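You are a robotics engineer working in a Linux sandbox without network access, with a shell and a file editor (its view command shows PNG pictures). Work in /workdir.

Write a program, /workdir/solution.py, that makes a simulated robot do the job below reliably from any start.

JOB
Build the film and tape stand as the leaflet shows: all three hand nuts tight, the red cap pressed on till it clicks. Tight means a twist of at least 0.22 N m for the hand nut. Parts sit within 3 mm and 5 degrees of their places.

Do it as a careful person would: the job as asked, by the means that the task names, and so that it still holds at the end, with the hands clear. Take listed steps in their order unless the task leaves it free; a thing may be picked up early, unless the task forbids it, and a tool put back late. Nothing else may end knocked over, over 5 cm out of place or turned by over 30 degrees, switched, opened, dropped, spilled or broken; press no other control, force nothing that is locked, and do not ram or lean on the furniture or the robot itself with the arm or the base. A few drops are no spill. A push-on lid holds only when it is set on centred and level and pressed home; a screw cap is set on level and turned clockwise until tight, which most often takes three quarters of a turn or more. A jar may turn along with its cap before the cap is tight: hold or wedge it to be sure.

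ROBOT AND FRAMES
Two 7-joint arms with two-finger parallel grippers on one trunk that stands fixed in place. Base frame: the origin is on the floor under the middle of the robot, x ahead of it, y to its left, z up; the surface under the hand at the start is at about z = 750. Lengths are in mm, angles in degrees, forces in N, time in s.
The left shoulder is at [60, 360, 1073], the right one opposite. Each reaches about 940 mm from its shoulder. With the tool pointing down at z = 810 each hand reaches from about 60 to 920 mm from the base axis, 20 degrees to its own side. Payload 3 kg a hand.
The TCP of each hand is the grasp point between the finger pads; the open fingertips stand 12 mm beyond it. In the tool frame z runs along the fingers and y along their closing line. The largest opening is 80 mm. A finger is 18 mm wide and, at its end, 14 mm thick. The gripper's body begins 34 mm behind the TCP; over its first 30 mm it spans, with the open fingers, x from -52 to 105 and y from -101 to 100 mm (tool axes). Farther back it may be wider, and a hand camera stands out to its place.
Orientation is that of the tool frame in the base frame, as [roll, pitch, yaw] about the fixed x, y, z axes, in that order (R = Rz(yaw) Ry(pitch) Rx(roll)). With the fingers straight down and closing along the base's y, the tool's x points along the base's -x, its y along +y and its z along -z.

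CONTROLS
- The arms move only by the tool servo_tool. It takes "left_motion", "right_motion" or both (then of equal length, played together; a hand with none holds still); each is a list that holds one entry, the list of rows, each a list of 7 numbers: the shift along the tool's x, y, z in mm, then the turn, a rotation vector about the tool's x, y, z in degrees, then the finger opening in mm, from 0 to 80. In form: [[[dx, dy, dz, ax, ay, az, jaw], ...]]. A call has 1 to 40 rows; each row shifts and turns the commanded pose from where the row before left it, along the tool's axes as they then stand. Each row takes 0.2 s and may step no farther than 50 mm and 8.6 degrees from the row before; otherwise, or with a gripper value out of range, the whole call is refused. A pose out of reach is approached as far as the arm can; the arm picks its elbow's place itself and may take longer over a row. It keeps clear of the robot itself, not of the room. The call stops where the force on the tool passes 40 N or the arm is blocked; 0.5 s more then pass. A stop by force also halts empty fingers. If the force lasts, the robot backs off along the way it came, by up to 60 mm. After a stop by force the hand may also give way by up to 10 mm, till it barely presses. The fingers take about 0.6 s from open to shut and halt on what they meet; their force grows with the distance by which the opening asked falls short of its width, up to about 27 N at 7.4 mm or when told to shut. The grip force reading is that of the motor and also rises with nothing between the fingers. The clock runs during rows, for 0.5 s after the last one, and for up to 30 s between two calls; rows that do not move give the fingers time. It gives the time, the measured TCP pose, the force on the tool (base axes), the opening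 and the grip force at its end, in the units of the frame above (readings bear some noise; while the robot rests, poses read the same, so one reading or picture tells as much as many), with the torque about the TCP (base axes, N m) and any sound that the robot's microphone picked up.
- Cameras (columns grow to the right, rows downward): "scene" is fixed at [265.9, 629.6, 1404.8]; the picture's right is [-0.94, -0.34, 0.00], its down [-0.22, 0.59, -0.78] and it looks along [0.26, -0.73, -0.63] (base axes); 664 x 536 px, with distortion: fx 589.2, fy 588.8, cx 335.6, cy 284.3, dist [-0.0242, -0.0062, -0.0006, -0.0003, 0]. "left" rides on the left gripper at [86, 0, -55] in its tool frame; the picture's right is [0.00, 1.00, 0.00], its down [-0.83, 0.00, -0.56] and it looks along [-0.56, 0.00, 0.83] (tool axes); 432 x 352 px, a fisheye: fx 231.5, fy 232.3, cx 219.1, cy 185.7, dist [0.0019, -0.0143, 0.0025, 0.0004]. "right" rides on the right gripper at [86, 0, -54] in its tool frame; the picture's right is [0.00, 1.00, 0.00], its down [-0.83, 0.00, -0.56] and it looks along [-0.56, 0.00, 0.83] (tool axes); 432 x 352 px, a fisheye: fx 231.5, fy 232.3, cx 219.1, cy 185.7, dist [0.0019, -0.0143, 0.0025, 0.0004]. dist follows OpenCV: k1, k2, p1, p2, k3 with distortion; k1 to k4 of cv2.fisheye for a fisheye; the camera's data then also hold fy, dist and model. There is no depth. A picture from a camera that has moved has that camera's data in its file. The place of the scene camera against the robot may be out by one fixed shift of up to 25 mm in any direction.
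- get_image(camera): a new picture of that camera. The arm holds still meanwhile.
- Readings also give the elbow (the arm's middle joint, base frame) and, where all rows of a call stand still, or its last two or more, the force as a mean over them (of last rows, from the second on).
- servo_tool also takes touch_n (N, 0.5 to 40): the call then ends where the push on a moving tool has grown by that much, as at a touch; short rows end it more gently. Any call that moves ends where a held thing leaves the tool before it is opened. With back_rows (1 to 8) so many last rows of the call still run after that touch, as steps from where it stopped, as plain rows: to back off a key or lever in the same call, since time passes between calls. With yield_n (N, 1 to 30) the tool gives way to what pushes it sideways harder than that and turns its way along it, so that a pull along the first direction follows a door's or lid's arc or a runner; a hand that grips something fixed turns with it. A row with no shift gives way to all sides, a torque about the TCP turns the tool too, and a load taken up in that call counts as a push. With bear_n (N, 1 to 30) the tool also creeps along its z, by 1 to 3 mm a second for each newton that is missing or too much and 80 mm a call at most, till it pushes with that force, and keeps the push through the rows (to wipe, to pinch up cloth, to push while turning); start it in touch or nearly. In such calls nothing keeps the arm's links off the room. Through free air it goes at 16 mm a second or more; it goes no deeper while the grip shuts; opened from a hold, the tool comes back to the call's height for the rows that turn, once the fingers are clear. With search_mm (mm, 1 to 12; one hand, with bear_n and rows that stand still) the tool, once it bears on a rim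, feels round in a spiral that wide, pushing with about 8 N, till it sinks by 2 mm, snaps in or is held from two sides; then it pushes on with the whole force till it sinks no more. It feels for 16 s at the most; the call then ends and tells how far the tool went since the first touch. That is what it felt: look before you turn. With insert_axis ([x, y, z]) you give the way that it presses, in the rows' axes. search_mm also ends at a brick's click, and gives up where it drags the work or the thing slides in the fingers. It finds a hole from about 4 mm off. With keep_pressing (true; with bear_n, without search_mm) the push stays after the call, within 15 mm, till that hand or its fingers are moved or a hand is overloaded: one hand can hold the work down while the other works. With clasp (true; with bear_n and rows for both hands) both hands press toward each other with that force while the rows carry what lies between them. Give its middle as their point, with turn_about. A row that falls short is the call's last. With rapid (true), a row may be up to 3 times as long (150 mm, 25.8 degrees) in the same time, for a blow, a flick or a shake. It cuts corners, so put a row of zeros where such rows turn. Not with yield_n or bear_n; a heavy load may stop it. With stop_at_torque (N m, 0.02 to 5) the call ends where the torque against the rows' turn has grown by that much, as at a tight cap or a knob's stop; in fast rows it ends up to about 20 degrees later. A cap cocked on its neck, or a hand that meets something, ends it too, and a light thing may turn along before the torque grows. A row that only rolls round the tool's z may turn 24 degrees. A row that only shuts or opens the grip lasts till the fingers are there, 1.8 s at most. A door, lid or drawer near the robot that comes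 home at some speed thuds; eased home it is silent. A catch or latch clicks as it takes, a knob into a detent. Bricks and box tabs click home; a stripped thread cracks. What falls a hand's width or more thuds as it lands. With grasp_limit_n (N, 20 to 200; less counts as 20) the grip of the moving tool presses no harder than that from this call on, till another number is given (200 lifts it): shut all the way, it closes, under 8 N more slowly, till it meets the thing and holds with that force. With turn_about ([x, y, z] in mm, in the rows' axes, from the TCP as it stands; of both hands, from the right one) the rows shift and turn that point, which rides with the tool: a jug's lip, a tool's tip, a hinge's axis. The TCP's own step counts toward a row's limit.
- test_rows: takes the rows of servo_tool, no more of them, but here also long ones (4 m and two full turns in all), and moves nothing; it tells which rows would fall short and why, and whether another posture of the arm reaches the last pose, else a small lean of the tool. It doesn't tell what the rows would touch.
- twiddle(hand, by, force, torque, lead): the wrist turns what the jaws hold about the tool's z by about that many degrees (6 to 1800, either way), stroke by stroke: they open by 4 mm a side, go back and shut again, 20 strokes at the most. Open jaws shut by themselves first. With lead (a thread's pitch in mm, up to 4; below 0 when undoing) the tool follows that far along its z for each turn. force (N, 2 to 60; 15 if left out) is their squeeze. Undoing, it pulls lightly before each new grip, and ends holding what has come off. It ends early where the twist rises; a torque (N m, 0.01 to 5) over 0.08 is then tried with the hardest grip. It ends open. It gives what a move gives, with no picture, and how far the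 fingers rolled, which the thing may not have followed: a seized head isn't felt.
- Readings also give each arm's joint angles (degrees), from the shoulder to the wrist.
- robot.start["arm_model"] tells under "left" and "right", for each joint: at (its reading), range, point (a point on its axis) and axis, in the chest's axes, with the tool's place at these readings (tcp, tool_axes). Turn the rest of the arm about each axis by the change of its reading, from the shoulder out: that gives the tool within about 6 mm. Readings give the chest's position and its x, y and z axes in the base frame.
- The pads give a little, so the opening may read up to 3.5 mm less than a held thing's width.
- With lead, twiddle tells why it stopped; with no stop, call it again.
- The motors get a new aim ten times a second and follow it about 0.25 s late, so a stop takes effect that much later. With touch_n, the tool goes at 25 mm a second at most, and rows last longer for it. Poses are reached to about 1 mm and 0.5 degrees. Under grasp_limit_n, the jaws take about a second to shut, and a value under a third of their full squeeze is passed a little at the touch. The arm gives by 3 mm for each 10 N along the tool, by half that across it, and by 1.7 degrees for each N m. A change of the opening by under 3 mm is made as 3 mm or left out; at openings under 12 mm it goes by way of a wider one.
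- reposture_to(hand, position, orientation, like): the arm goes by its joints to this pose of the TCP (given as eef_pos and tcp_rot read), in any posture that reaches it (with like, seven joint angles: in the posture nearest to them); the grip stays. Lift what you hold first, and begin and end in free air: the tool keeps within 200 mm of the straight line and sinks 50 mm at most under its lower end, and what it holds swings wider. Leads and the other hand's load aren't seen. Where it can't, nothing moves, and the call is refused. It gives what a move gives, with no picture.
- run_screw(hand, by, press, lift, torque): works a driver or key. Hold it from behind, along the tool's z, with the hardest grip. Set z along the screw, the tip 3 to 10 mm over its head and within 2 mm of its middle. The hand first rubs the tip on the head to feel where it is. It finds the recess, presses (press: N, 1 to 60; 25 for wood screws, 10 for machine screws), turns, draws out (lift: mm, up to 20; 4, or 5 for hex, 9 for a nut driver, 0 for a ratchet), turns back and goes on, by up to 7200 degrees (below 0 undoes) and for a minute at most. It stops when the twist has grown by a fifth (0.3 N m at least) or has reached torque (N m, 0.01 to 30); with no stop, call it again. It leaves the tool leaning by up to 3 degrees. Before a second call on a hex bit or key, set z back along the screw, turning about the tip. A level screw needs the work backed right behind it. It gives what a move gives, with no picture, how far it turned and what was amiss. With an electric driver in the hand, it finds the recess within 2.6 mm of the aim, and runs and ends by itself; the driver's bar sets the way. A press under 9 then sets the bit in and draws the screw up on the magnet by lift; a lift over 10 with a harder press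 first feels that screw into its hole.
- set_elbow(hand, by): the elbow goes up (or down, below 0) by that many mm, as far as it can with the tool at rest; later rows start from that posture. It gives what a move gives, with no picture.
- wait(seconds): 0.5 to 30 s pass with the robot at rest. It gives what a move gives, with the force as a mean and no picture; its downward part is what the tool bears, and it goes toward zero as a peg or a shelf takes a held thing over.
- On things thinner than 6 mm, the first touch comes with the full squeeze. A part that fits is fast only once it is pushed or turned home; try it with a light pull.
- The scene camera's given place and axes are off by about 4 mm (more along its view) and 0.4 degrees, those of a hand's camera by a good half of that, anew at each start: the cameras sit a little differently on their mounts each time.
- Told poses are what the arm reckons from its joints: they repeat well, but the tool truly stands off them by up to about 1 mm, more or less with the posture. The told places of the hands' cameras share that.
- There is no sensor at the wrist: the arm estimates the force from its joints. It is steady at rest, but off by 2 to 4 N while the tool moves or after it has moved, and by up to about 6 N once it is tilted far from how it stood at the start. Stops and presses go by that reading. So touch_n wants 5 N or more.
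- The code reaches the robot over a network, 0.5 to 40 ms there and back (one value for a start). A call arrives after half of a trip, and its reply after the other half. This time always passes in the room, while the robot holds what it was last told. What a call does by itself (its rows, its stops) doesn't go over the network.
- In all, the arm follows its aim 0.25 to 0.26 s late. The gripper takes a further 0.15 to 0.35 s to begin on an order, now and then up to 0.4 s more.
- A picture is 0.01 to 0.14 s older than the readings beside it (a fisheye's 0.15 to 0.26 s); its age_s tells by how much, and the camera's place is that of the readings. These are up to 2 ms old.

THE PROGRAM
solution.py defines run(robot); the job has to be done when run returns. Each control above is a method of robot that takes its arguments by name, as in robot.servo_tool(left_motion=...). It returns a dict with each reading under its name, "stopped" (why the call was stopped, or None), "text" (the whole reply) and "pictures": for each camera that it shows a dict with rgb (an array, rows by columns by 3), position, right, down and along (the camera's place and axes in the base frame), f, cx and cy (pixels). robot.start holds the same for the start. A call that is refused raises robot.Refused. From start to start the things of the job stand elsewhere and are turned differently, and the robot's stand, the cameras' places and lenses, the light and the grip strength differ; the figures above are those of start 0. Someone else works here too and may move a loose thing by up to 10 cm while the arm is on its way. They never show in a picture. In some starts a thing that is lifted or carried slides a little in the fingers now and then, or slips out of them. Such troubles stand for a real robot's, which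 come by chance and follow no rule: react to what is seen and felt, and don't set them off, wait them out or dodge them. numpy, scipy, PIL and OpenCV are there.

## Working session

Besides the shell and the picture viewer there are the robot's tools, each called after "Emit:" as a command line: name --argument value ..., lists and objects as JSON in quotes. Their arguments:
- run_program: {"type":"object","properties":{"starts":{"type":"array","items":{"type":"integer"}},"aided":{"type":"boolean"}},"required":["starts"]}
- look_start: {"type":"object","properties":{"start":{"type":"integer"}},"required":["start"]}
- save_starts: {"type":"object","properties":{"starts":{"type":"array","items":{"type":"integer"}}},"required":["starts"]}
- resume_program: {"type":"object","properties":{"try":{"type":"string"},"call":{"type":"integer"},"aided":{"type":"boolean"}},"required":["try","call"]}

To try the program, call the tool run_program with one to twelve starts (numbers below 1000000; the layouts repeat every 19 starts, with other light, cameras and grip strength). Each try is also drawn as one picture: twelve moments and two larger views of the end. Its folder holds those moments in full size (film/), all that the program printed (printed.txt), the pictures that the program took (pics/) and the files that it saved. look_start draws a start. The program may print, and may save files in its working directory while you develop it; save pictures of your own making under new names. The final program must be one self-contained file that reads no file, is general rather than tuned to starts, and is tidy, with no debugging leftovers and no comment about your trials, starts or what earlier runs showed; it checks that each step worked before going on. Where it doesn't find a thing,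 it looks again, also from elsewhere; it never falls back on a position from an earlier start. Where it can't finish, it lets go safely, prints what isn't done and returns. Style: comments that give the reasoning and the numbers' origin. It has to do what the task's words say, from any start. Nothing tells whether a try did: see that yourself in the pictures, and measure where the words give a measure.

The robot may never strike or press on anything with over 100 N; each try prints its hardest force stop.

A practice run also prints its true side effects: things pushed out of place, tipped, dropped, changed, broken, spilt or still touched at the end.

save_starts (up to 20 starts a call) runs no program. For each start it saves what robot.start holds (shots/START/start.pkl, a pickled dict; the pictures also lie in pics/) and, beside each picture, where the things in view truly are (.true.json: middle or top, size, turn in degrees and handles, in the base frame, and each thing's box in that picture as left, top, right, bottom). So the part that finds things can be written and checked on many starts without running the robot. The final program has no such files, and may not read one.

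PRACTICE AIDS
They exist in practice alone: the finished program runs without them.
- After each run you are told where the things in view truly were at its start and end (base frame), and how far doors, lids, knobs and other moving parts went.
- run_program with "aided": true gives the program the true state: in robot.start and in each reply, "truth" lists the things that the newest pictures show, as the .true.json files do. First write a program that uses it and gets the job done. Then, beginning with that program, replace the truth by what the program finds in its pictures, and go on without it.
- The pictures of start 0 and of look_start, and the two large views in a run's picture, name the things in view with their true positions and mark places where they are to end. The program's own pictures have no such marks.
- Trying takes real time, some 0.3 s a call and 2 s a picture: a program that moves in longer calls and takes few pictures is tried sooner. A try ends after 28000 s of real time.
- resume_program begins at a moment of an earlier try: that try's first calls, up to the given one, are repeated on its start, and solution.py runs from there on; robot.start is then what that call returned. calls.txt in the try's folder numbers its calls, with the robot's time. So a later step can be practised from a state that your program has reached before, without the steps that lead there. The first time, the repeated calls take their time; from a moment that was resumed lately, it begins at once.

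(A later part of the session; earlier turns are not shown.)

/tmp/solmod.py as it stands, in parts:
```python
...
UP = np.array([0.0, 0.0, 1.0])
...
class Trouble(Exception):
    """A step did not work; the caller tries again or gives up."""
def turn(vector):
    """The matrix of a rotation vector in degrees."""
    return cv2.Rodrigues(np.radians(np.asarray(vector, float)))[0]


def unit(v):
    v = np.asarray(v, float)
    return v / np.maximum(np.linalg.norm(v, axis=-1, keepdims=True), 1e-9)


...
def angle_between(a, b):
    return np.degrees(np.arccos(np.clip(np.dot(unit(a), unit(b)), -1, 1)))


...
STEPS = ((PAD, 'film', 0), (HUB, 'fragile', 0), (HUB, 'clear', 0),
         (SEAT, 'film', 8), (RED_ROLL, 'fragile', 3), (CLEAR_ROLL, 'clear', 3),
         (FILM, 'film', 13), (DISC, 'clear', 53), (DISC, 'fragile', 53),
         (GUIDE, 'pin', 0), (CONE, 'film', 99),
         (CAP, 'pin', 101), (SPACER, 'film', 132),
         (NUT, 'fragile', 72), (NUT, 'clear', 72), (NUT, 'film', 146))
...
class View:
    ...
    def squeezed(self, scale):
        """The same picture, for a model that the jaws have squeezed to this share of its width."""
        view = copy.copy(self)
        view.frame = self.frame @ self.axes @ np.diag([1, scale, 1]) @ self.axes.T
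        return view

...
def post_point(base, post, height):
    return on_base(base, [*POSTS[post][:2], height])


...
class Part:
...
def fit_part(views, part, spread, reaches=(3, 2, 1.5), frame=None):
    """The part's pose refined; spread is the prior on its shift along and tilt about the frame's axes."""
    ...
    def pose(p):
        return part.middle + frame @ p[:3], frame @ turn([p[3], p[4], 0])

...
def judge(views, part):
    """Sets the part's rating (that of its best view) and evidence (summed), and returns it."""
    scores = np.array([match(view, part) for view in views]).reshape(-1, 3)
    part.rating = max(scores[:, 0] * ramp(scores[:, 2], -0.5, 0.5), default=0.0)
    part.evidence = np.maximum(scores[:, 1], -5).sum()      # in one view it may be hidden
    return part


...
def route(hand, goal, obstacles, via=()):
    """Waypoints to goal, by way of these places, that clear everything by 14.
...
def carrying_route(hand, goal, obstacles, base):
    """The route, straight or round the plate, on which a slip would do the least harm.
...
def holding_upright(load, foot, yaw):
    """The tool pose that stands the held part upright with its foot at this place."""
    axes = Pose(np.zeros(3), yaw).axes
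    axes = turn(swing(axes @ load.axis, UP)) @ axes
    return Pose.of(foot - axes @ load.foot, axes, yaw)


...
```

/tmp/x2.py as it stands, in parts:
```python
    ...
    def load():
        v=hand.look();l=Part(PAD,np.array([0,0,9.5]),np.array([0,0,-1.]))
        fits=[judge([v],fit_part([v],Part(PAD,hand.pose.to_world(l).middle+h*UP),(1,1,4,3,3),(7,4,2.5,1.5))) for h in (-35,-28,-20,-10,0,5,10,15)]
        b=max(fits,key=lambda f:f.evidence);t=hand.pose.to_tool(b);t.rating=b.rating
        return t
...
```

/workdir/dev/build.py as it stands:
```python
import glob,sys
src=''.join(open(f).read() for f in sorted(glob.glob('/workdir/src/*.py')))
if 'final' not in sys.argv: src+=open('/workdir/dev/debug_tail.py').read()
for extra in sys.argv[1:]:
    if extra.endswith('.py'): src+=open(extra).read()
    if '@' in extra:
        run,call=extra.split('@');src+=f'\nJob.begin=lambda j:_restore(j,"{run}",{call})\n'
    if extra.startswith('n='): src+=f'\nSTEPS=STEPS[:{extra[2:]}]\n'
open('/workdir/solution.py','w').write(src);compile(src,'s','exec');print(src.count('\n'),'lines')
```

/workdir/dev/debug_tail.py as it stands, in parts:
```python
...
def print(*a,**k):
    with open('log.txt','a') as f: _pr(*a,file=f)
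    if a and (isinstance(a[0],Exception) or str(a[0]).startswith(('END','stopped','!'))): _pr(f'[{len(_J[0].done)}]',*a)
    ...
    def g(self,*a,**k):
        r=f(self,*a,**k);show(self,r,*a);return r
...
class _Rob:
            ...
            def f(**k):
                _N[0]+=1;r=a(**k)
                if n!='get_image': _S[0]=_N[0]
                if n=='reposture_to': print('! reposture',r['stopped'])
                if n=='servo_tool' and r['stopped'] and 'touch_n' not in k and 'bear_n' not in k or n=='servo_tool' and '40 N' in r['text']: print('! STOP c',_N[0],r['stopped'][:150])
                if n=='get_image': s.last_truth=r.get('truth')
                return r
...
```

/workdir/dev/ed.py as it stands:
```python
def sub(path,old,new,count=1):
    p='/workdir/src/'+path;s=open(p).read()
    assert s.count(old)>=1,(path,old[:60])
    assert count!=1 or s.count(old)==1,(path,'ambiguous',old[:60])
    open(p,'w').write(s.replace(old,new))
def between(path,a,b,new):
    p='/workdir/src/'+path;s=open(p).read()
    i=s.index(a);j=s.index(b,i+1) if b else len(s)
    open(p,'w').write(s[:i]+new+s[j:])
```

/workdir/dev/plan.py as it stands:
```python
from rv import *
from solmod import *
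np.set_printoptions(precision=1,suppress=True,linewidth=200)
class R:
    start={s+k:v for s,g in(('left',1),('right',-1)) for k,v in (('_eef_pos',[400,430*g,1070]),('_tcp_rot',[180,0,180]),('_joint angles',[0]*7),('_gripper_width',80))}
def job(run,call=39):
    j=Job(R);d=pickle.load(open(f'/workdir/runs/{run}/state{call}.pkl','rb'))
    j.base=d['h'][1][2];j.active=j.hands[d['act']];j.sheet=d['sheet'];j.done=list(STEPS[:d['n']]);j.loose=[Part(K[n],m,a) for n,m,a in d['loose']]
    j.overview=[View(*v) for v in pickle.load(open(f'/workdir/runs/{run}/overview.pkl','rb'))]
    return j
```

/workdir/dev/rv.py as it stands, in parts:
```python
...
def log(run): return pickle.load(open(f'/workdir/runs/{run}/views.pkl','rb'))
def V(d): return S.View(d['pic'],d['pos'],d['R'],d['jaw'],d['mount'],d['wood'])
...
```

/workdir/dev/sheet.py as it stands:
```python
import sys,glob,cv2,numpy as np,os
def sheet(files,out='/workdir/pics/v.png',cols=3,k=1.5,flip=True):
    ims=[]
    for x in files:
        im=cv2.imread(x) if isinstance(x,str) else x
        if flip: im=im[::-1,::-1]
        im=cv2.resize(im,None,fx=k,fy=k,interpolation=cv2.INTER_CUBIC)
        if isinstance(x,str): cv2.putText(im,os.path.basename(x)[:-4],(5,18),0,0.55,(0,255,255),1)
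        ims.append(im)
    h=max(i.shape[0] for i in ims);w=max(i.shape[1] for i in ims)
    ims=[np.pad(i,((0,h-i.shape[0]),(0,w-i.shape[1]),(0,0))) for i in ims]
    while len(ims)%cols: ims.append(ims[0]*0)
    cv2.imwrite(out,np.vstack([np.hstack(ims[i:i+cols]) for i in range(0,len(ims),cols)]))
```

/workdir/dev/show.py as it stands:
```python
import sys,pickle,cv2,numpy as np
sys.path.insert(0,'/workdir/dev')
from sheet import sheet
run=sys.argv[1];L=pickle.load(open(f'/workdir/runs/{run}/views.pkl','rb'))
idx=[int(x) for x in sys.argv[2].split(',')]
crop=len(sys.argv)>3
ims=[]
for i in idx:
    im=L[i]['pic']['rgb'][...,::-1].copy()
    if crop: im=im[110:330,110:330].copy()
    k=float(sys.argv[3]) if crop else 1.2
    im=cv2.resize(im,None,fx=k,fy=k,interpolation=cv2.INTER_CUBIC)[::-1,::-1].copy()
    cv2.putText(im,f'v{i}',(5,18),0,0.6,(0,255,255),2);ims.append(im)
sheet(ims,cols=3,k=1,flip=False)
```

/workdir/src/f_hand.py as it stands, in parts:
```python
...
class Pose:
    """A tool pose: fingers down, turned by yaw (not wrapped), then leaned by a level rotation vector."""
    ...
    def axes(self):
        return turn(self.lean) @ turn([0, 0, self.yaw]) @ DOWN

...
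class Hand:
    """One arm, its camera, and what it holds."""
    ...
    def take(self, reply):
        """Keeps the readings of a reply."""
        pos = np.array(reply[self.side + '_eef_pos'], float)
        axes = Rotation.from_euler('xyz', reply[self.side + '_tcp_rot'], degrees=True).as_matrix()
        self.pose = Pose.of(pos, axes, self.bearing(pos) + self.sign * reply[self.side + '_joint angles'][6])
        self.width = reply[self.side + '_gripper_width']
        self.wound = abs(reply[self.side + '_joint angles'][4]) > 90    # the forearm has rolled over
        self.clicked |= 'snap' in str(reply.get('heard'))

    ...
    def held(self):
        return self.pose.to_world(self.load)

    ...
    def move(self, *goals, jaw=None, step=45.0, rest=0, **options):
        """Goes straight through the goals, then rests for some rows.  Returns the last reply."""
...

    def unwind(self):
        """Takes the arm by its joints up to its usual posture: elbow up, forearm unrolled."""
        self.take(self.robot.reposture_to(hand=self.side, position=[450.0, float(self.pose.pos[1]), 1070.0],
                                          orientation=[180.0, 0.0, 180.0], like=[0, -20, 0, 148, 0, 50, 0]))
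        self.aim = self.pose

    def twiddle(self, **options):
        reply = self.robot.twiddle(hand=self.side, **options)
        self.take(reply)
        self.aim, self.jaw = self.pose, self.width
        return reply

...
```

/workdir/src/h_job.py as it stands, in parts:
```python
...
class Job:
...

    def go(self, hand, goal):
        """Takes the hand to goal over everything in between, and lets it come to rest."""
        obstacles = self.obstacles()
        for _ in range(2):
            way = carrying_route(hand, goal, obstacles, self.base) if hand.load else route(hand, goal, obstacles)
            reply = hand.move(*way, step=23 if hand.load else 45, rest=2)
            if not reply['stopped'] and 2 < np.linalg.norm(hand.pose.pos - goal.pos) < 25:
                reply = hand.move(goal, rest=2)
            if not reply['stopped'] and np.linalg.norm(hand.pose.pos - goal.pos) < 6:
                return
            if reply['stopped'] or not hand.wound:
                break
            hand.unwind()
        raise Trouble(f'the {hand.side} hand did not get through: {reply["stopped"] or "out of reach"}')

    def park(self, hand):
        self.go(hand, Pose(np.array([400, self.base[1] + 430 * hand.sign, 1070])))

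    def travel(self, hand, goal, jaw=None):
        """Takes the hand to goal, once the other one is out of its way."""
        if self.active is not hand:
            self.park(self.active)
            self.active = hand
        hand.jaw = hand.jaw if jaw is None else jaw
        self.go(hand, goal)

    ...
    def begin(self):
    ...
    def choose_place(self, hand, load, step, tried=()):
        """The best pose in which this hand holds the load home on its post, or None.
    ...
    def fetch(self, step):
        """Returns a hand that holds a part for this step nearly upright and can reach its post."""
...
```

```bash
cd /workdir && W=150 dev/lg 037_start70 10 11 | grep -v "^ *\[(" | grep -v "base v" | sed -n 14,75p; python3 dev/show.py 037_start70 72,86,88,89,91,93 2.2
```

```text
    r t=579 c299 touch [ 586.7 -215.8  938.2] y91 F[ 0.1  0.2 -1.2] w20.8 g44.3  T
  load v93 foot=[-4.   1.1 33.4] ax=[ 5.4 -0. ] r=0.89
    r t=586 c301 search [ 587.1 -217.   896. ] y91 F[-1.9  0.4 -0.1] w20.8 g44.0  TWO
  load v94 foot=[ 1.5  0.4 31.8] ax=[-0.6 -0.1] r=1.06
    r t=595 c306 touch [ 588.9 -217.7  956.7] y17 F[-0.2  0.3  0.2] w20.8 g44.4  T
  load v95 foot=[ 1.4  0.3 31.6] ax=[-0.6 -0.1] r=0.99
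    r t=600 c308 search [ 587.5 -218.3  936.9] y17 F[-2.5  2.7  0.8] w20.8 g43.9  TWO
    r t=601 c309 touch [ 587.5 -218.   926. ] y17 F[-1.2  1.6  2. ] w20.8 g43.9  T
  load v96 foot=[ 1.4  0.1 31.7] ax=[-0.5 -0.2] r=1.01
    r t=619 c311 search [ 586.7 -218.5  925.3] y17 F[1.5 5.3 5.9] w20.8 g43.8  
  load v97 foot=[ 1.3 -0.3 31.1] ax=[-0.6 -0.2] r=0.93
    r t=627 c316 touch [ 588.2 -219.5  956.8] y-57 F[-2.1  1.3  0.2] w20.8 g43.8  T
  load v98 foot=[ 1.3 -0.5 31.5] ax=[-0.6 -0.2] r=0.93
    r t=633 c318 search [ 587.2 -218.2  925.7] y-57 F[-1.8  0.7  2.1] w20.8 g44.3  TWO
    r t=634 c319 touch [ 587.1 -218.   925.8] y-57 F[-1.   0.4 -0.1] w20.8 g43.9  T
  load v99 foot=[ 1.2 -0.6 31.3] ax=[-0.7 -0.2] r=1.03
    r t=651 c321 search [ 587.1 -218.1  925. ] y-58 F[-7.6  1.   8.9] w20.8 g43.4  
the film cone does not go on its post
    r t=654 c323 jaw [ 588.8 -219.1  968.8] y-58 F[-2.2  0.6 -1.9] w20.8 g44.6  
  load v100 foot=[ 1.1 -0.6 31.5] ax=[-0.6 -0.2] r=0.90
    r t=663 c327 touch [360.5 -90.6 781.3] y-41 F[-2.2 -0.2  4.9] w20.8 g44.1  
    r t=665 c328 jaw [360.5 -90.6 781.5] y-41 F[-0.5  1.  -1.7] w41.8 g0.4  
SETDOWN film cone m=[359.4 -90.6 766.3] ax=[ 0.3 -0.2] r=0.00
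RISE None
SURVEY 6 of 6 [] 
  grip v120 right film cone m=[359.7 -90.4 765.5] ax=[-0. -0.] r=1.18 tcp=[359.7 -90.4 781. ] yaw=108 lean=[ 0. -0.] spare=390
    r t=744 c375 touch [359.5 -90.9 781.3] y108 F[-0.6  2.5  1.3] w41.8 g0.2  T
    r t=746 c376 jaw [359.5 -91.  781.6] y108 F[-0.4  2.   0.7] w21.2 g44.2  
  load v121 foot=[-0.8  1.  32.2] ax=[ 0.2 -0.2] r=0.96
  load v122 foot=[-0.9  1.1 32.1] ax=[ 0.3 -0.1] r=0.91
    r t=756 c382 touch [ 588.7 -218.3  957.1] y112 F[-1.7  1.3  0.7] w21.2 g44.0  T
  load v123 foot=[-0.9  1.  32.1] ax=[ 0.3 -0.1] r=0.92
    r t=762 c384 search [ 587.1 -217.5  926.1] y113 F[-0.6  1.3  3. ] w21.2 g44.3  TWO
    r t=763 c385 touch [ 587.1 -217.5  926. ] y113 F[-0.7  1.1  3.7] w21.2 g44.1  T
  load v124 foot=[-0.7  1.  32.2] ax=[ 0.4 -0.1] r=0.92
    r t=768 c387 search [ 586.5 -218.8  925.8] y113 F[1.1 0.5 2.2] w21.2 g44.3  TWO
  load v125 foot=[-0.9  0.8 31.6] ax=[ 0.3 -0.2] r=0.90
    r t=778 c392 touch [ 587.6 -218.   926. ] y187 F[ 0.9  2.  -0.5] w21.2 g44.1  T
  load v126 foot=[-1.2  0.6 31.2] ax=[ 0.2 -0.2] r=1.07
    r t=796 c394 search [ 587.7 -217.7  925.1] y186 F[-9.6 -2.9  7.4] w21.2 g43.9  
  load v127 foot=[-0.9  0.6 33. ] ax=[ 0.3 -0.2] r=0.98
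    r t=807 c399 touch [ 587.9 -220.4  956.6] y38 F[-0.5  2.1  0. ] w21.2 g43.7  T
  load v128 foot=[-0.7  0.4 33. ] ax=[ 0.4 -0.2] r=1.05
    r t=813 c401 search [ 587.  -218.1  926. ] y38 F[-0.5 -0.6  1.8] w21.2 g43.2  TWO
    r t=814 c402 touch [ 586.9 -218.   925.7] y38 F[-1.1  0.1  1.9] w21.2 g43.5  T
  load v129 foot=[-0.5  0.4 32.5] ax=[ 0.5 -0.1] r=1.03
    r t=821 c404 search [ 586.7 -217.7  925.6] y37 F[-0.8  0.6  2.6] w21.2 g44.1  TWO
  load v130 foot=[-0.5 -0.6 32. ] ax=[ 0.6 -0.2] r=1.00
    r t=831 c409 touch [ 587.2 -217.   937.6] y-36 F[-0.7 -1.5  0.3] w21.2 g43.9  T
  load v131 foot=[-0.5 -0.6 31.6] ax=[ 0.5 -0.1] r=1.09
    r t=834 c411 search [ 587.3 -217.2  926.1] y-36 F[-1.2 -0.9  4.5] w21.2 g43.5  TWO
    r t=835 c412 touch [ 587.4 -217.2  926.1] y-36 F[-1.3 -0.9  4.7] w21.2 g43.7  T
  load v132 foot=[-0.5 -0.8 32.1] ax=[ 0.5 -0.1] r=1.08
    r t=843 c414 search [ 587.4 -217.2  926.3] y-37 F[-0.3  0.3  0.5] w21.2 g43.9  TWO
the film cone does not go on its post
    r t=845 c416 jaw [ 587.4 -216.9  973.4] y-37 F[-0.5  1.1 -2. ] w21.2 g44.1  
  load v133 foot=[-0.5 -1.  32.4] ax=[ 0.6 -0.1] r=0.96
    r t=855 c420 touch [360.7 -90.1 781.3] y-41 F[-0.5  1.   0.1] w21.2 g43.8  T
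    r t=856 c421 jaw [360.7 -90.1 781.4] y-41 F[-0.6  1.4 -0.5] w42.0 g0.0  
SETDOWN film cone m=[360.1 -91.  765.4] ax=[-0. -0.] r=0.00
RISE None
SURVEY 6 of 6 [] 
```

View /workdir/pics/v.png

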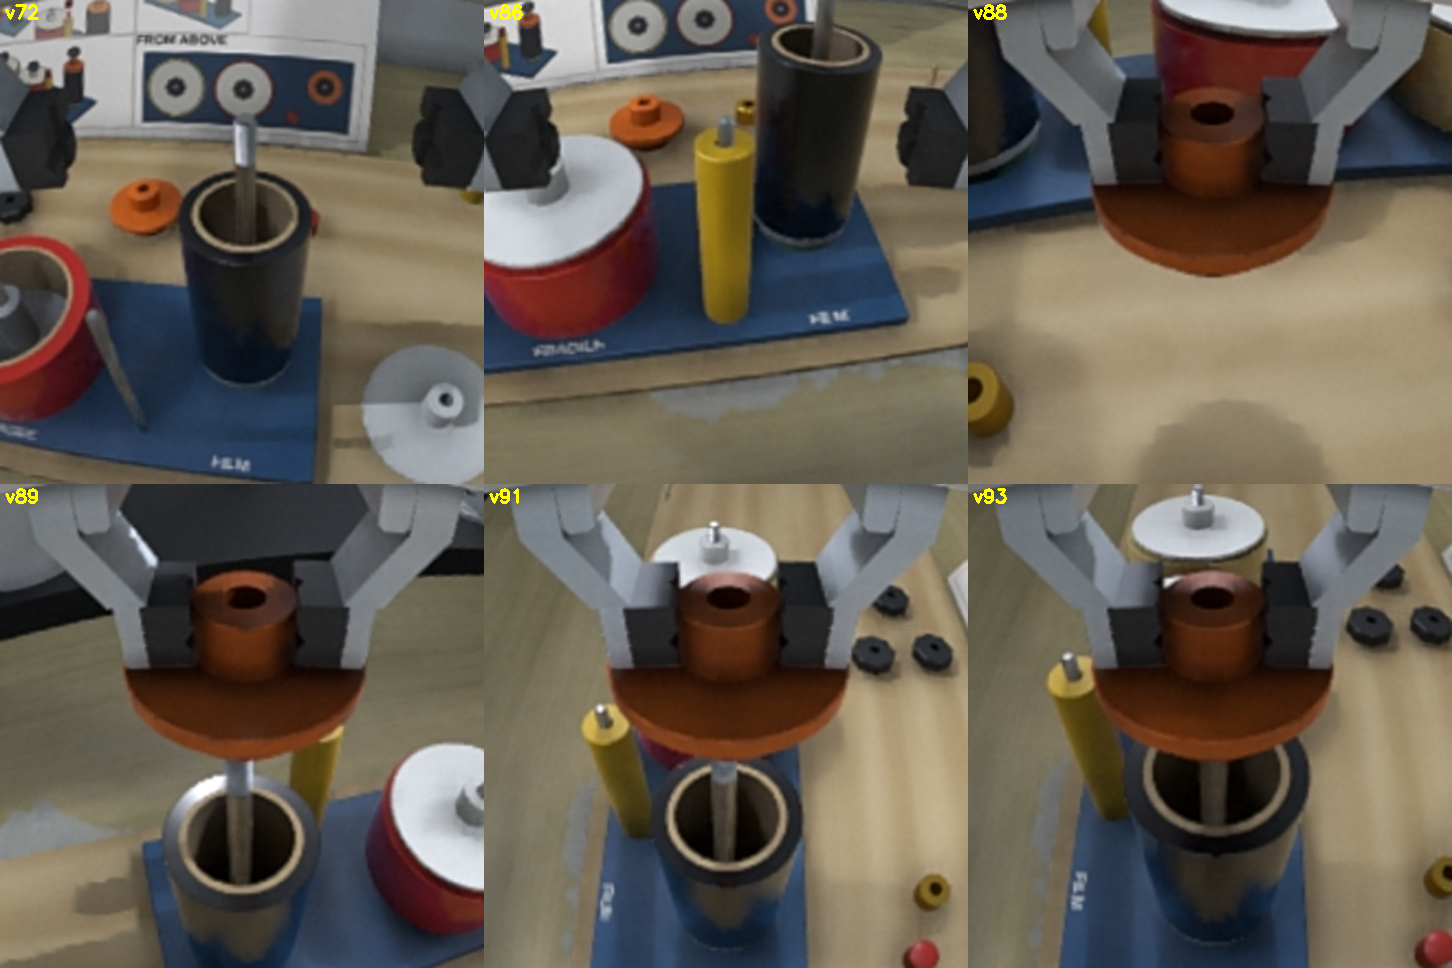

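```bash
cd /workdir && cat > /tmp/x5.py <<'E'
def build(self):
    self.begin()
    h=self.hands[1]
    def show(t,r): print('!',t,np.round(r['right_eef_pos']),np.round(r['right_joint angles']),np.round(r['right_elbow']))
    show('start',h.robot.start)
    mv=Hand.move
    def m(s,*g,**o):
        if len(g)>3:
            for k in range(0,len(g),2): r=mv(s,*g[k:k+2],**{**o,'rest':0});show(f'  y{s.pose.yaw:.0f}',r)
            return r
        r=mv(s,*g,**o);show('move',r);return r
    Hand.move=m
    step=STEPS[7];h=self.fetch(step);c=self.choose_place(h,h.load,step)
    self.travel(h,holding_upright(h.load, post_point(self.base, step[1], 100), c.pose.yaw))
    r=h.robot.set_elbow(hand='right',by=400);show('elbow',r);print('!',r['time_s'],r['stopped'],r['text'][-400:])
Job.build=build
E
python3 dev/build.py 037_start73@182 /tmp/x5.py; grep -h -m3 JOINTS runs/037_start{68,74,80,94}/log.txt | cut -c1-100; grep -B3 -m1 JOINTS runs/037_start{68,74,80,94}/log.txt | cut -c1-170
```

```text
1762 lines
    JOINTS [-80.5, -56.1, 113.6, 110.9, 65.0, 58.6, -34.8] []
    JOINTS [-78.1, -53.3, 109.5, 111.3, 61.4, 61.3, -33.2] []
    JOINTS [-117.1, -80.5, 118.7, 51.4, 63.6, 74.7, 20.9] []
    JOINTS [156.8, -62.1, -126.8, 91.6, -62.3, 50.3, 30.6] []
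    JOINTS [156.9, -67.9, -126.7, 89.4, -68.0, 49.9, 32.3] []
    JOINTS [156.9, -67.9, -126.7, 89.4, -68.0, 49.9, 32.3] []
    JOINTS [1.9, 24.3, 45.9, 146.2, -65.7, 34.7, -30.4] []
    JOINTS [4.1, 27.3, 43.2, 145.0, -69.7, 34.8, -27.5] []
    JOINTS [5.1, 28.9, 41.9, 144.2, -71.5, 34.9, -26.2] []
    JOINTS [-25.0, -52.6, 81.3, 160.0, 67.7, 57.0, -4.6] []
    JOINTS [-25.9, -51.7, 81.6, 159.7, 67.5, 57.3, -5.4] []
    JOINTS [-32.0, -49.3, 91.4, 158.9, 74.1, 52.1, -8.5] []
runs/037_start68/log.txt-    twiddle t=693 c305 [522.9 -37.  857.7] 1050.0 7 [0.32, 0.06, -0.13] None 
runs/037_start68/log.txt-    twiddle t=756 c306 [523.  -36.8 855.1] 900.0 6 [0.03, 0.16, -0.16] None 
runs/037_start68/log.txt-    twiddle t=793 c307 [523.2 -37.1 853.9] 223.0 4 [-0.09, -0.07, -0.12] the twist at the wrist rose to the torque asked for 
runs/037_start68/log.txt:    JOINTS [-80.5, -56.1, 113.6, 110.9, 65.0, 58.6, -34.8] []
--
runs/037_start74/log.txt-RISE -1.5
runs/037_start74/log.txt-STEP 11 pin cap pin t=474 c233 cpu=34 resume@232
runs/037_start74/log.txt-  grip v71 right pin cap m=[ 723.8 -122.7  763.2] ax=[-0.  0.] r=1.24 tcp=[ 723.8 -122.7  771.8] yaw=22 lean=[ 3.  -7.4] spare=117
runs/037_start74/log.txt:    JOINTS [156.8, -62.1, -126.8, 91.6, -62.3, 50.3, 30.6] []
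--
runs/037_start80/log.txt-    r t=82 c46 touch [ 652.3 -338.6  771. ] y131 F[-0.2  0.   1.4] w69.0 g0.1  
runs/037_start80/log.txt-    r t=84 c47 jaw [ 652.4 -338.6  771.1] y131 F[-0.4 -0.1  1.3] w41.0 g17.2  
runs/037_start80/log.txt-  load v21 foot=[-4.3 -0.5 14.5] ax=[13.7  0. ] r=0.63
runs/037_start80/log.txt:    JOINTS [1.9, 24.3, 45.9, 146.2, -65.7, 34.7, -30.4] []
--
runs/037_start94/log.txt-  base v69 [522.6 -41.1 765.9  -0. ] 
runs/037_start94/log.txt-RISE -0.3
runs/037_start94/log.txt-STEP 6 black film roll film t=425 c211 cpu=38 resume@210
runs/037_start94/log.txt:    JOINTS [-25.0, -52.6, 81.3, 160.0, 67.7, 57.0, -4.6] []
```

Emit:
resume_program --try "037_start73" --call 182 --aided true

```text
start 73: the program ran to its end; ended at 376 s after 21 calls; force stops 0; side effects: stand disc1 is still touched; picture: runs/038_start73/film.png
truly, at the start (base frame, mm): tape hub middle [573.0, 200.0, 782.0], turned -90.0 degrees; clear tape roll middle [640.0, 330.0, 780.0], turned 94.0 degrees; cover disc middle [563.0, -285.0, 765.0], turned -90.0 degrees; tape hub middle [508.0, 336.0, 782.0], turned -163.0 degrees; red tape roll middle [783.0, 308.0, 780.0], turned -11.0 degrees; cover disc middle [563.0, -409.0, 765.0], turned -90.0 degrees; brake pad middle [883.0, -361.0, 754.0], turned 75.0 degrees; film seat middle [741.0, -281.0, 766.0], turned 68.0 degrees; black film roll middle [719.0, -445.0, 806.0], turned 124.0 degrees; film cone middle [700.0, -107.0, 772.0], turned 162.0 degrees; brass spacer middle [702.0, -12.0, 763.0], turned -142.0 degrees; film guide middle [763.0, -340.0, 806.0], turned -90.0 degrees; pin cap middle [748.0, -10.0, 764.0], turned 130.0 degrees; hand nut middle [772.0, -85.0, 764.0], turned 84.0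 degrees; hand nut middle [702.0, 158.0, 764.0], turned 15.0 degrees; hand nut middle [758.0, 152.0, 764.0], turned 126.0 degrees
truly, at the end (base frame, mm): tape hub middle [573.0, 74.0, 792.0], turned -90.0 degrees; clear tape roll middle [572.0, 74.0, 793.0], turned 89.0 degrees; cover disc middle [563.0, -285.0, 765.0], turned -90.0 degrees; tape hub middle [572.0, -37.0, 792.0], turned -133.0 degrees; red tape roll middle [572.0, -37.0, 793.0], turned 18.0 degrees; cover disc middle [572.0, 74.0, 876.0], turned -108.0 degrees; brake pad middle [587.0, -168.0, 770.0], turned 15.0 degrees; film seat middle [588.0, -168.0, 784.0], turned 72.0 degrees; black film roll middle [588.0, -167.0, 829.0], turned 120.0 degrees; film cone middle [700.0, -107.0, 772.0], turned 162.0 degrees; brass spacer middle [702.0, -12.0, 763.0], turned -142.0 degrees; film guide middle [763.0, -340.0, 806.0], turned -90.0 degrees; pin cap middle [748.0, -10.0, 764.0], turned 130.0 degrees; hand nut middle [772.0, -85.0, 764.0], turned 84.0 degrees; hand nut middle [702.0, 158.0, 764.0], turned 15.0 degrees; hand nut middle [758.0, 152.0, 764.0], turned 126.0 degrees
[7] ! start [ 527. -170.  965.] [ 98.   5. -76. 134.   6.  45.  17.] [ 133. -303. 1386.]
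[7] !   y-0 [ 533. -209.  966.] [ 97.  -1. -79. 136.  -1.  45.  18.] [ 139. -338. 1389.]
[7] !   y-1 [ 545. -289.  965.] [ 89.  -6. -80. 137.  -9.  45.  16.] [ 141. -382. 1389.]
[7] !   y-3 [ 556. -369.  965.] [ 88.  -7. -88. 136. -10.  45.   9.] [ 141. -399. 1387.]
[7] !   y-4 [ 562. -409.  814.] [ 124.  -30. -134.  134.  -44.   31.   29.] [ 227. -500. 1316.]
[7] ! move [ 562. -406.  814.] [ 124.  -31. -134.  133.  -44.   32.   28.] [ 228. -501. 1315.]
[7] ! move [ 562. -406.  773.] [ 129.  -37. -140.  131.  -51.   30.   33.] [ 252. -513. 1289.]
[7] ! move [ 562. -406.  773.] [ 129.  -37. -140.  131.  -51.   30.   33.] [ 252. -513. 1289.]
[7] ! move [ 562. -406.  824.] [ 123.  -30. -132.  134.  -42.   33.   27.] [ 222. -499. 1320.]
[7] !   y-5 [ 533. -375.  817.] [ 124.  -27. -131.  139.  -44.   29.   34.] [ 218. -485. 1330.]
[7] !   y-8 [ 474. -310.  818.] [ 126.  -20. -127.  150.  -42.   24.   45.] [ 205. -446. 1353.]
[7] !   y-10 [ 445. -238.  818.] [ 134.  -19. -125.  152.  -42.   23.   58.] [ 211. -418. 1357.]
[7] !   y-11 [ 446. -160.  818.] [ 146.  -24. -126.  146.  -47.   27.   72.] [ 241. -403. 1342.]
[7] !   y-12 [446. -81. 818.] [ 152.  -34. -123.  138.  -54.   36.   86.] [ 282. -397. 1310.]
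[7] !   y-14 [446.  -4. 818.] [ 162.  -43. -122.  127.  -58.   43.   95.] [ 317. -371. 1274.]
[7] !   y-15 [446.  75. 858.] [ 164.  -58. -109.  115.  -66.   62.  103.] [ 353. -364. 1217.]
[7] !   y-19 [530.  74. 888.] [ 164.  -67. -104.  102.  -69.   73.   99.] [ 369. -367. 1179.]
[7] !   y-22 [572.  73. 884.] [164. -91. -87.  94. -91.  92.  99.] [ 386. -370. 1072.]
[7] ! move [572.  73. 884.] [164. -91. -87.  94. -91.  92.  99.] [ 386. -370. 1072.]
[7] ! elbow [571.  73. 884.] [164. -84. -93.  94. -84.  86.  99.] [ 385. -370. 1104.]
[7] ! 376.1 None .2, 158.3]
right_force: [-0.9, 0.0, 1.3]
right_wrist_torque: [0.03, 0.12, 0.11]
right_gripper_width: 21.2
right_gripper_force: 37.9
right_joint angles: [163.6, -83.5, -93.1, 93.7, -83.6, 86.1, 98.6]
right_elbow: [385.0, -370.0, 1104.0]
right hand out of reach, approached as far as the arm can: row 1
chest position: [0.0, -0.0, 1073.1]
chest axes: [[1.0, 0.0, 0.0], [0.0, 1.0, 0.0], [0.0, 0.0, 1.0]]
[7] END t 375.2 calls 203 pics 2 cpu 3
```

```bash
cd /workdir && cat > /tmp/e1.py <<'E'
from ed import *
sub('f_hand.py','''        self.wound = abs(reply[self.side + '_joint angles'][4]) > 90    # the forearm has rolled over
''','''        # Upper arm and forearm roll by little in the usual posture, but can wind up from move to move.
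        self.wound = max(abs(reply[self.side + '_joint angles'][k]) for k in (2, 4)) > 45
''')
between('f_hand.py','    def unwind(self):','    def twiddle','''    def reposture(self, pos):
        """Takes the arm by its joints to its usual posture, elbow up and fingers down, at this place."""
        self.take(self.robot.reposture_to(hand=self.side, position=[*map(float, pos)], orientation=[180.0, 0.0, 180.0],
                                          like=[0, -20, 0, 148, 0, 50, 0]))
        self.aim = self.pose

''')
between('h_job.py','    def go(self, hand, goal):','    def park','''    def drive(self, hand, goal):
        """Takes the hand toward goal over everything in between, and lets it come to rest.  Tells if it got there."""
        obstacles = self.obstacles()
        way = carrying_route(hand, goal, obstacles, self.base) if hand.load else route(hand, goal, obstacles)
        reply = hand.move(*way, step=23 if hand.load else 45, rest=2)
        if not reply['stopped'] and 2 < np.linalg.norm(hand.pose.pos - goal.pos) < 25:
            reply = hand.move(goal, rest=2)
        if reply['stopped']:
            raise Trouble(f'the {hand.side} hand was {reply["stopped"]}')
        return np.linalg.norm(hand.pose.pos - goal.pos) < 6

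    def unwind(self, hand):
        """Resets the arm's posture, high over the table as the hand swings about in that."""
        high = Pose(np.array([450, self.base[1] + 200 * hand.sign, 1070]))
        self.drive(hand, high)
        hand.reposture(high.pos)

    def go(self, hand, goal):
        """Takes the hand to goal.  A wound arm is unwound first, lest it run into a joint's end with a load."""
        if hand.wound and not hand.load and np.linalg.norm(hand.pose.pos - goal.pos) > 100:
            self.unwind(hand)
        if not self.drive(hand, goal):
            self.unwind(hand)
            if not self.drive(hand, goal):
                raise Trouble(f'the {hand.side} hand does not reach its goal')

''')
E
dev/py /tmp/e1.py
cat > /tmp/sw.py <<'E'
from plan import *
import glob
rows=[]
for run in sys.argv[1:]:
    run=run.split('/')[-1]
    L=log(run)
    for i,d in enumerate(L):
        if not d['load'] or d['jaw']<9.5: continue
        H=held(d);axes=d['R'];pv=V(d);pos=d['pos']
        view=pv.squeezed((d['jaw']+1)/(2*H.kind.radius)) if H.kind.soft else pv
        fits=[]
        for sag, swung in ((0, None), (4, None), (9, None), (0, 0), (0, 10), (0, -10), (0, 25), (0, -25)):
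            rotation = turn((swung or 0) * axes[:, 1]);axis = rotation @ H.axis
            start = Part(H.kind, pos + rotation @ (H.middle - pos) - sag * UP, axis)
            frame = np.c_[unit(np.cross(axes[:, 1], axis)), unit(np.cross(axis, np.cross(axes[:, 1], axis))), axis]
            spread = (0.4, 0.7, 3, 0.4, 0.4) if swung is None else (3, 1.5, 3, 1, 3)
            fits.append(judge([view], fit_part([view], start, spread, (7, 4, 2.5, 1.5, 1.5), frame)))
        a=max(fits[:3],key=lambda f:f.evidence);b=max(fits[3:],key=lambda f:f.evidence)
        if b.evidence>a.evidence+0.2*abs(a.evidence)+3:
            print(run[-2:],i,H.kind.name[-6:],f'plain r{a.rating:.2f} e{a.evidence:.0f} dz{(a.middle-H.middle)@H.axis:.1f} | free r{b.rating:.2f} e{b.evidence:.0f} swing{angle_between(b.axis,H.axis):.1f} dfoot',(b.foot-H.foot)@axes,'before',round(angle_between(d['load'][2],-UP)),flush=True)
        rows.append((H.kind.name,a.rating))
import collections
for k in K:
    r=[x for n,x in rows if n==k]
    if r: print('#',k,len(r),np.round(100*np.percentile(r,[0,5,50])))
E
(dev/py /tmp/sw.py runs/031_* > /tmp/s1.txt 2>&1 & dev/py /tmp/sw.py runs/037_* > /tmp/s2.txt 2>&1; wait); cat /tmp/s1.txt /tmp/s2.txt
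```

```text
58 45 e roll plain r0.86 e55 dz0.1 | free r1.01 e78 swing0.3 dfoot [-1.6  1.1  0.4] before 0
58 85 spacer plain r0.93 e18 dz1.1 | free r1.16 e30 swing12.5 dfoot [-2.1 -0.1 -0.8] before 0
59 86 nd nut plain r0.73 e20 dz0.6 | free r0.80 e27 swing8.4 dfoot [-3.9 -0.5  0.8] before 0
60 38 m seat plain r0.82 e36 dz0.5 | free r0.91 e48 swing0.1 dfoot [-1.7  0.1  0.5] before 0
60 59 r disc plain r0.65 e16 dz-0.7 | free r1.08 e65 swing0.1 dfoot [ 1.9  0.7 -0.1] before 0
62 51 r disc plain r0.93 e43 dz-0.6 | free r1.07 e57 swing0.0 dfoot [ 1.2 -0.1  0.1] before 0
63 47 e roll plain r0.74 e32 dz0.2 | free r0.93 e59 swing0.2 dfoot [-1.4  0.2  0.3] before 0
75 73 m cone plain r0.82 e32 dz-0.0 | free r0.98 e43 swing6.4 dfoot [-3.3 -1.  -0.5] before 0
75 76 m cone plain r0.83 e30 dz-0.2 | free r0.92 e39 swing2.0 dfoot [-1.8 -0.7  0.9] before 0
# tape hub 52 [ 93.  97. 103.]
# red tape roll 20 [ 90.  90. 100.]
# clear tape roll 20 [74. 76. 82.]
# cover disc 52 [ 65.  97. 109.]
# brake pad 44 [ 97.  99. 111.]
# film seat 33 [69. 74. 92.]
# black film roll 23 [76. 85. 96.]
# film cone 27 [82. 84. 94.]
# film guide 25 [105. 106. 115.]
# brass spacer 30 [ 85.  86. 114.]
# pin cap 20 [73. 75. 88.]
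# hand nut 63 [66. 78. 99.]
68 22 ke pad plain r0.92 e34 dz0.1 | free r1.10 e49 swing2.7 dfoot [ 0.7  0.1 -0.5] before 0
68 86 nd nut plain r0.85 e26 dz0.5 | free r0.94 e34 swing2.6 dfoot [ 4.3  0.3 -2.7] before 0
69 42 e roll plain r0.65 e21 dz0.5 | free r0.92 e62 swing0.2 dfoot [-1.9  0.7  0.1] before 0
69 50 r disc plain r0.99 e51 dz-0.2 | free r1.11 e65 swing0.2 dfoot [ 0.9  1.5 -0.2] before 0
69 55 r disc plain r0.71 e21 dz-0.8 | free r1.12 e70 swing0.3 dfoot [ 1.9 -1.1 -0.2] before 0
70 66 e roll plain r0.70 e25 dz-0.8 | free r0.82 e44 swing0.6 dfoot [-1.7  0.2  1.2] before 0
70 89 m cone plain r0.97 e50 dz0.3 | free r1.17 e66 swing5.5 dfoot [-3.3  0.  -0.5] before 0
70 94 m cone plain r0.84 e39 dz-0.3 | free r1.06 e63 swing5.9 dfoot [ 5.5 -0.6 -1.6] before 5
70 179 m cone plain r0.88 e40 dz0.8 | free r1.05 e56 swing0.9 dfoot [-2.8 -0.8  0.6] before 0
70 184 m cone plain r0.89 e42 dz0.3 | free r1.03 e55 swing0.1 dfoot [ 3.1 -0.3 -2. ] before 1
70 217 m cone plain r0.81 e32 dz1.2 | free r1.02 e52 swing5.8 dfoot [-4.1  1.1 -0.8] before 0
70 218 m cone plain r0.97 e48 dz0.1 | free r1.12 e68 swing7.0 dfoot [ 3.4 -0.1  0.9] before 6
70 245 m cone plain r0.89 e40 dz0.5 | free r1.02 e52 swing6.2 dfoot [-4.1 -1.  -0.7] before 0
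70 246 m cone plain r0.93 e43 dz0.5 | free r1.09 e62 swing7.0 dfoot [3.4 0.  0.5] before 6
70 280 m cone plain r0.84 e33 dz0.4 | free r1.01 e49 swing6.6 dfoot [-4.3 -1.1 -0.5] before 0
70 281 m cone plain r0.94 e45 dz0.4 | free r1.11 e64 swing7.0 dfoot [ 3.6 -0.1  0.4] before 6
71 58 r disc plain r0.98 e53 dz-0.6 | free r1.16 e72 swing0.2 dfoot [1.2 1.3 0.1] before 0
79 62 r disc plain r0.96 e55 dz0.5 | free r1.16 e72 swing0.7 dfoot [-1.4 -0.5 -0.1] before 0
80 60 r disc plain r0.89 e42 dz-0.3 | free r1.08 e62 swing0.3 dfoot [ 1.2 -1.2 -0.3] before 0
84 75 e roll plain r0.50 e-5 dz-0.1 | free r0.72 e24 swing0.5 dfoot [ 1.1 -0.3  0.1] before 0
85 58 r disc plain r0.72 e23 dz-0.3 | free r1.05 e59 swing0.3 dfoot [ 1.8  0.2 -0.7] before 0
94 67 e roll plain r0.76 e38 dz-0.5 | free r0.89 e57 swing0.6 dfoot [1.7 0.  0.2] before 0
94 81 r disc plain r0.81 e35 dz-0.8 | free r1.14 e70 swing0.3 dfoot [ 1.6  0.9 -0.1] before 0
# tape hub 61 [ 85.  92. 101.]
# red tape roll 26 [80. 85. 98.]
# clear tape roll 25 [50. 66. 79.]
# cover disc 57 [ 71.  87. 108.]
# brake pad 46 [ 92.  99. 110.]
# film seat 37 [76. 82. 89.]
# black film roll 26 [74. 82. 93.]
# film cone 103 [81. 88. 96.]
# film guide 18 [107. 109. 114.]
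# brass spacer 24 [ 89.  91. 118.]
# pin cap 19 [75. 78. 92.]
# hand nut 54 [54. 69. 98.]
```

```bash
cd /workdir && dev/py /tmp/sw.py runs/033_* runs/019_* runs/025_* runs/030_* 2>&1 | grep -v "^#" | head -40; W=170 dev/lg 033_start61 0 1 | head -40
```

```text
Traceback (most recent call last):
  File "/tmp/sw.py", line 6, in <module>
    L=log(run)
  File "/workdir/dev/rv.py", line 6, in log
    def log(run): return pickle.load(open(f'/workdir/runs/{run}/views.pkl','rb'))
                                     ~~~~^^^^^^^^^^^^^^^^^^^^^^^^^^^^^^^^^^^^^^^
FileNotFoundError: [Errno 2] No such file or directory: '/workdir/runs/033_start61/views.pkl'sed: can't read /workdir/runs/033_start61/log.txt: No such file or directory
```

```bash
cd /workdir && ls runs/*/views.pkl | grep -v "03[1478]" | tr '\n' ' '; W=170 dev/lg 031_start61 0 1 | head -24; dev/py /tmp/sw.py $(ls -d runs/0{19,2*,30}_* | while read d; do [ -f $d/views.pkl ] && echo $d; done) 2>&1 | grep -v "^#" | grep -v "disc\|roll" | head -40
```

```text
runs/014_start10/views.pkl runs/016_start10/views.pkl runs/017_start10/views.pkl runs/018_start10/views.pkl runs/019_start25/views.pkl runs/019_start28/views.pkl runs/019_start29/views.pkl runs/020_start10/views.pkl runs/021_start10/views.pkl runs/022_start10/views.pkl runs/023_start10/views.pkl runs/024_start10/views.pkl runs/025_start38/views.pkl runs/025_start40/views.pkl runs/025_start45/views.pkl runs/025_start49/views.pkl runs/028_start46/views.pkl runs/030_start46/views.pkl runs/035_start17/views.pkl runs/036_start17/views.pkl BEGIN [523.2 -38.7 766.4  -0.1] [array([-0.1,  0.1, -3. , -0. , -0.1, -0. ]), array([ 0.9, -1.6,  4.5,  0. , -0.1, -0.1])] [758.1 -39.6   0.   27.6] 16 c 40
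STEP 0 brake pad film t=58 c40 cpu=7 resume@39
  grip v19 right brake pad m=[ 653.4 -337.6  760.1] ax=[-0.  0.] r=1.23 tcp=[ 653.4 -337.6  770.9] yaw=131 lean=[-10.5  -9.3] spare=226
    r t=75 c44 touch [ 653.6 -337.5  770.6] y132 F[ 0.9 -0.8  1.1] w69.0 g0.2  
    r t=77 c45 jaw [ 653.5 -337.4  770.8] y132 F[ 0.8 -0.6  0.7] w40.3 g12.0  
  load v20 foot=[-3.8 -0.7 14. ] ax=[13.6  0. ] r=0.66
  load v21 foot=[-3.9 -0.9 13.7] ax=[13.6  0. ] r=0.63
    r t=86 c51 touch [314.  -39.3 764.2] y136 F[ 0.3 -0.8  0.2] w37.9 g16.9  T
    r t=88 c52 jaw [314.  -39.4 764.1] y136 F[ 0.  -0.4  0.8] w68.9 g0.0  
SETDOWN brake pad m=[314.2 -38.3 754. ] ax=[ 0.  -0.1] r=0.00
  grip v22 right brake pad m=[314.9 -38.9 754.1] ax=[-0.  0.] r=0.00 tcp=[314.9 -38.9 763.1] yaw=138 lean=[ 0. -0.] spare=378
    r t=94 c57 touch [314.6 -38.8 763.5] y138 F[0.5 0.3 0.7] w68.9 g0.0  
    r t=95 c58 jaw [314.6 -38.8 763.7] y138 F[0.8 0.3 0.6] w39.9 g12.0  
  load v23 foot=[-0.1 -0.9 12.8] ax=[-0.1  0.1] r=0.69
  load v24 foot=[-0.2 -1.1 13. ] ax=[-0.1  0. ] r=0.77
  base v24 [522.5 -37.7 765.9  -0.4] 
    r t=105 c65 touch [ 533.7 -167.8  939.4] y141 F[0.6 1.1 0.6] w37.9 g16.7  T
    r t=108 c67 touch [ 538.1 -162.3  939.3] y141 F[0.1 0.8 1.2] w37.9 g16.7  T
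    r t=111 c69 touch [ 535.6 -164.   939.1] y141 F[-0.2  0.6  1.8] w37.9 g16.7  T
    r t=119 c70 search [ 531.  -162.4  935.4] y140 F[ 2.1 -0.1 -0.6] w37.8 g16.4  TWO
    r t=120 c71 jaw [ 531.  -162.4  935.4] y140 F[ 2.   0.1 -0.7] w53.8 g0.1  thud
  base v25 [523.2 -37.5 766.   -0.5] 
  base v26 [523.5 -38.6 766.1  -0. ] 
  base v27 [523.3 -37.7 766.   -0.3] 
28 34 m seat plain r0.68 e16 dz-0.1 | free r0.74 e24 swing0.1 dfoot [-1.1  1.4  0.8] before 0
28 69  guide plain r0.98 e38 dz-1.0 | free r1.15 e51 swing1.5 dfoot [ 1.7 -1.   1. ] before 0
28 72 m cone plain r0.83 e34 dz-0.1 | free r0.97 e51 swing1.7 dfoot [-2.   1.5  0.9] before 0
49 34 pe hub plain r0.91 e54 dz-5.3 | free r0.97 e70 swing1.4 dfoot [ 1.9 -0.6  4.1] before 0
49 90 nd nut plain r0.87 e27 dz0.0 | free r0.99 e42 swing5.7 dfoot [ 3.  -0.3 -1.5] before 0
```

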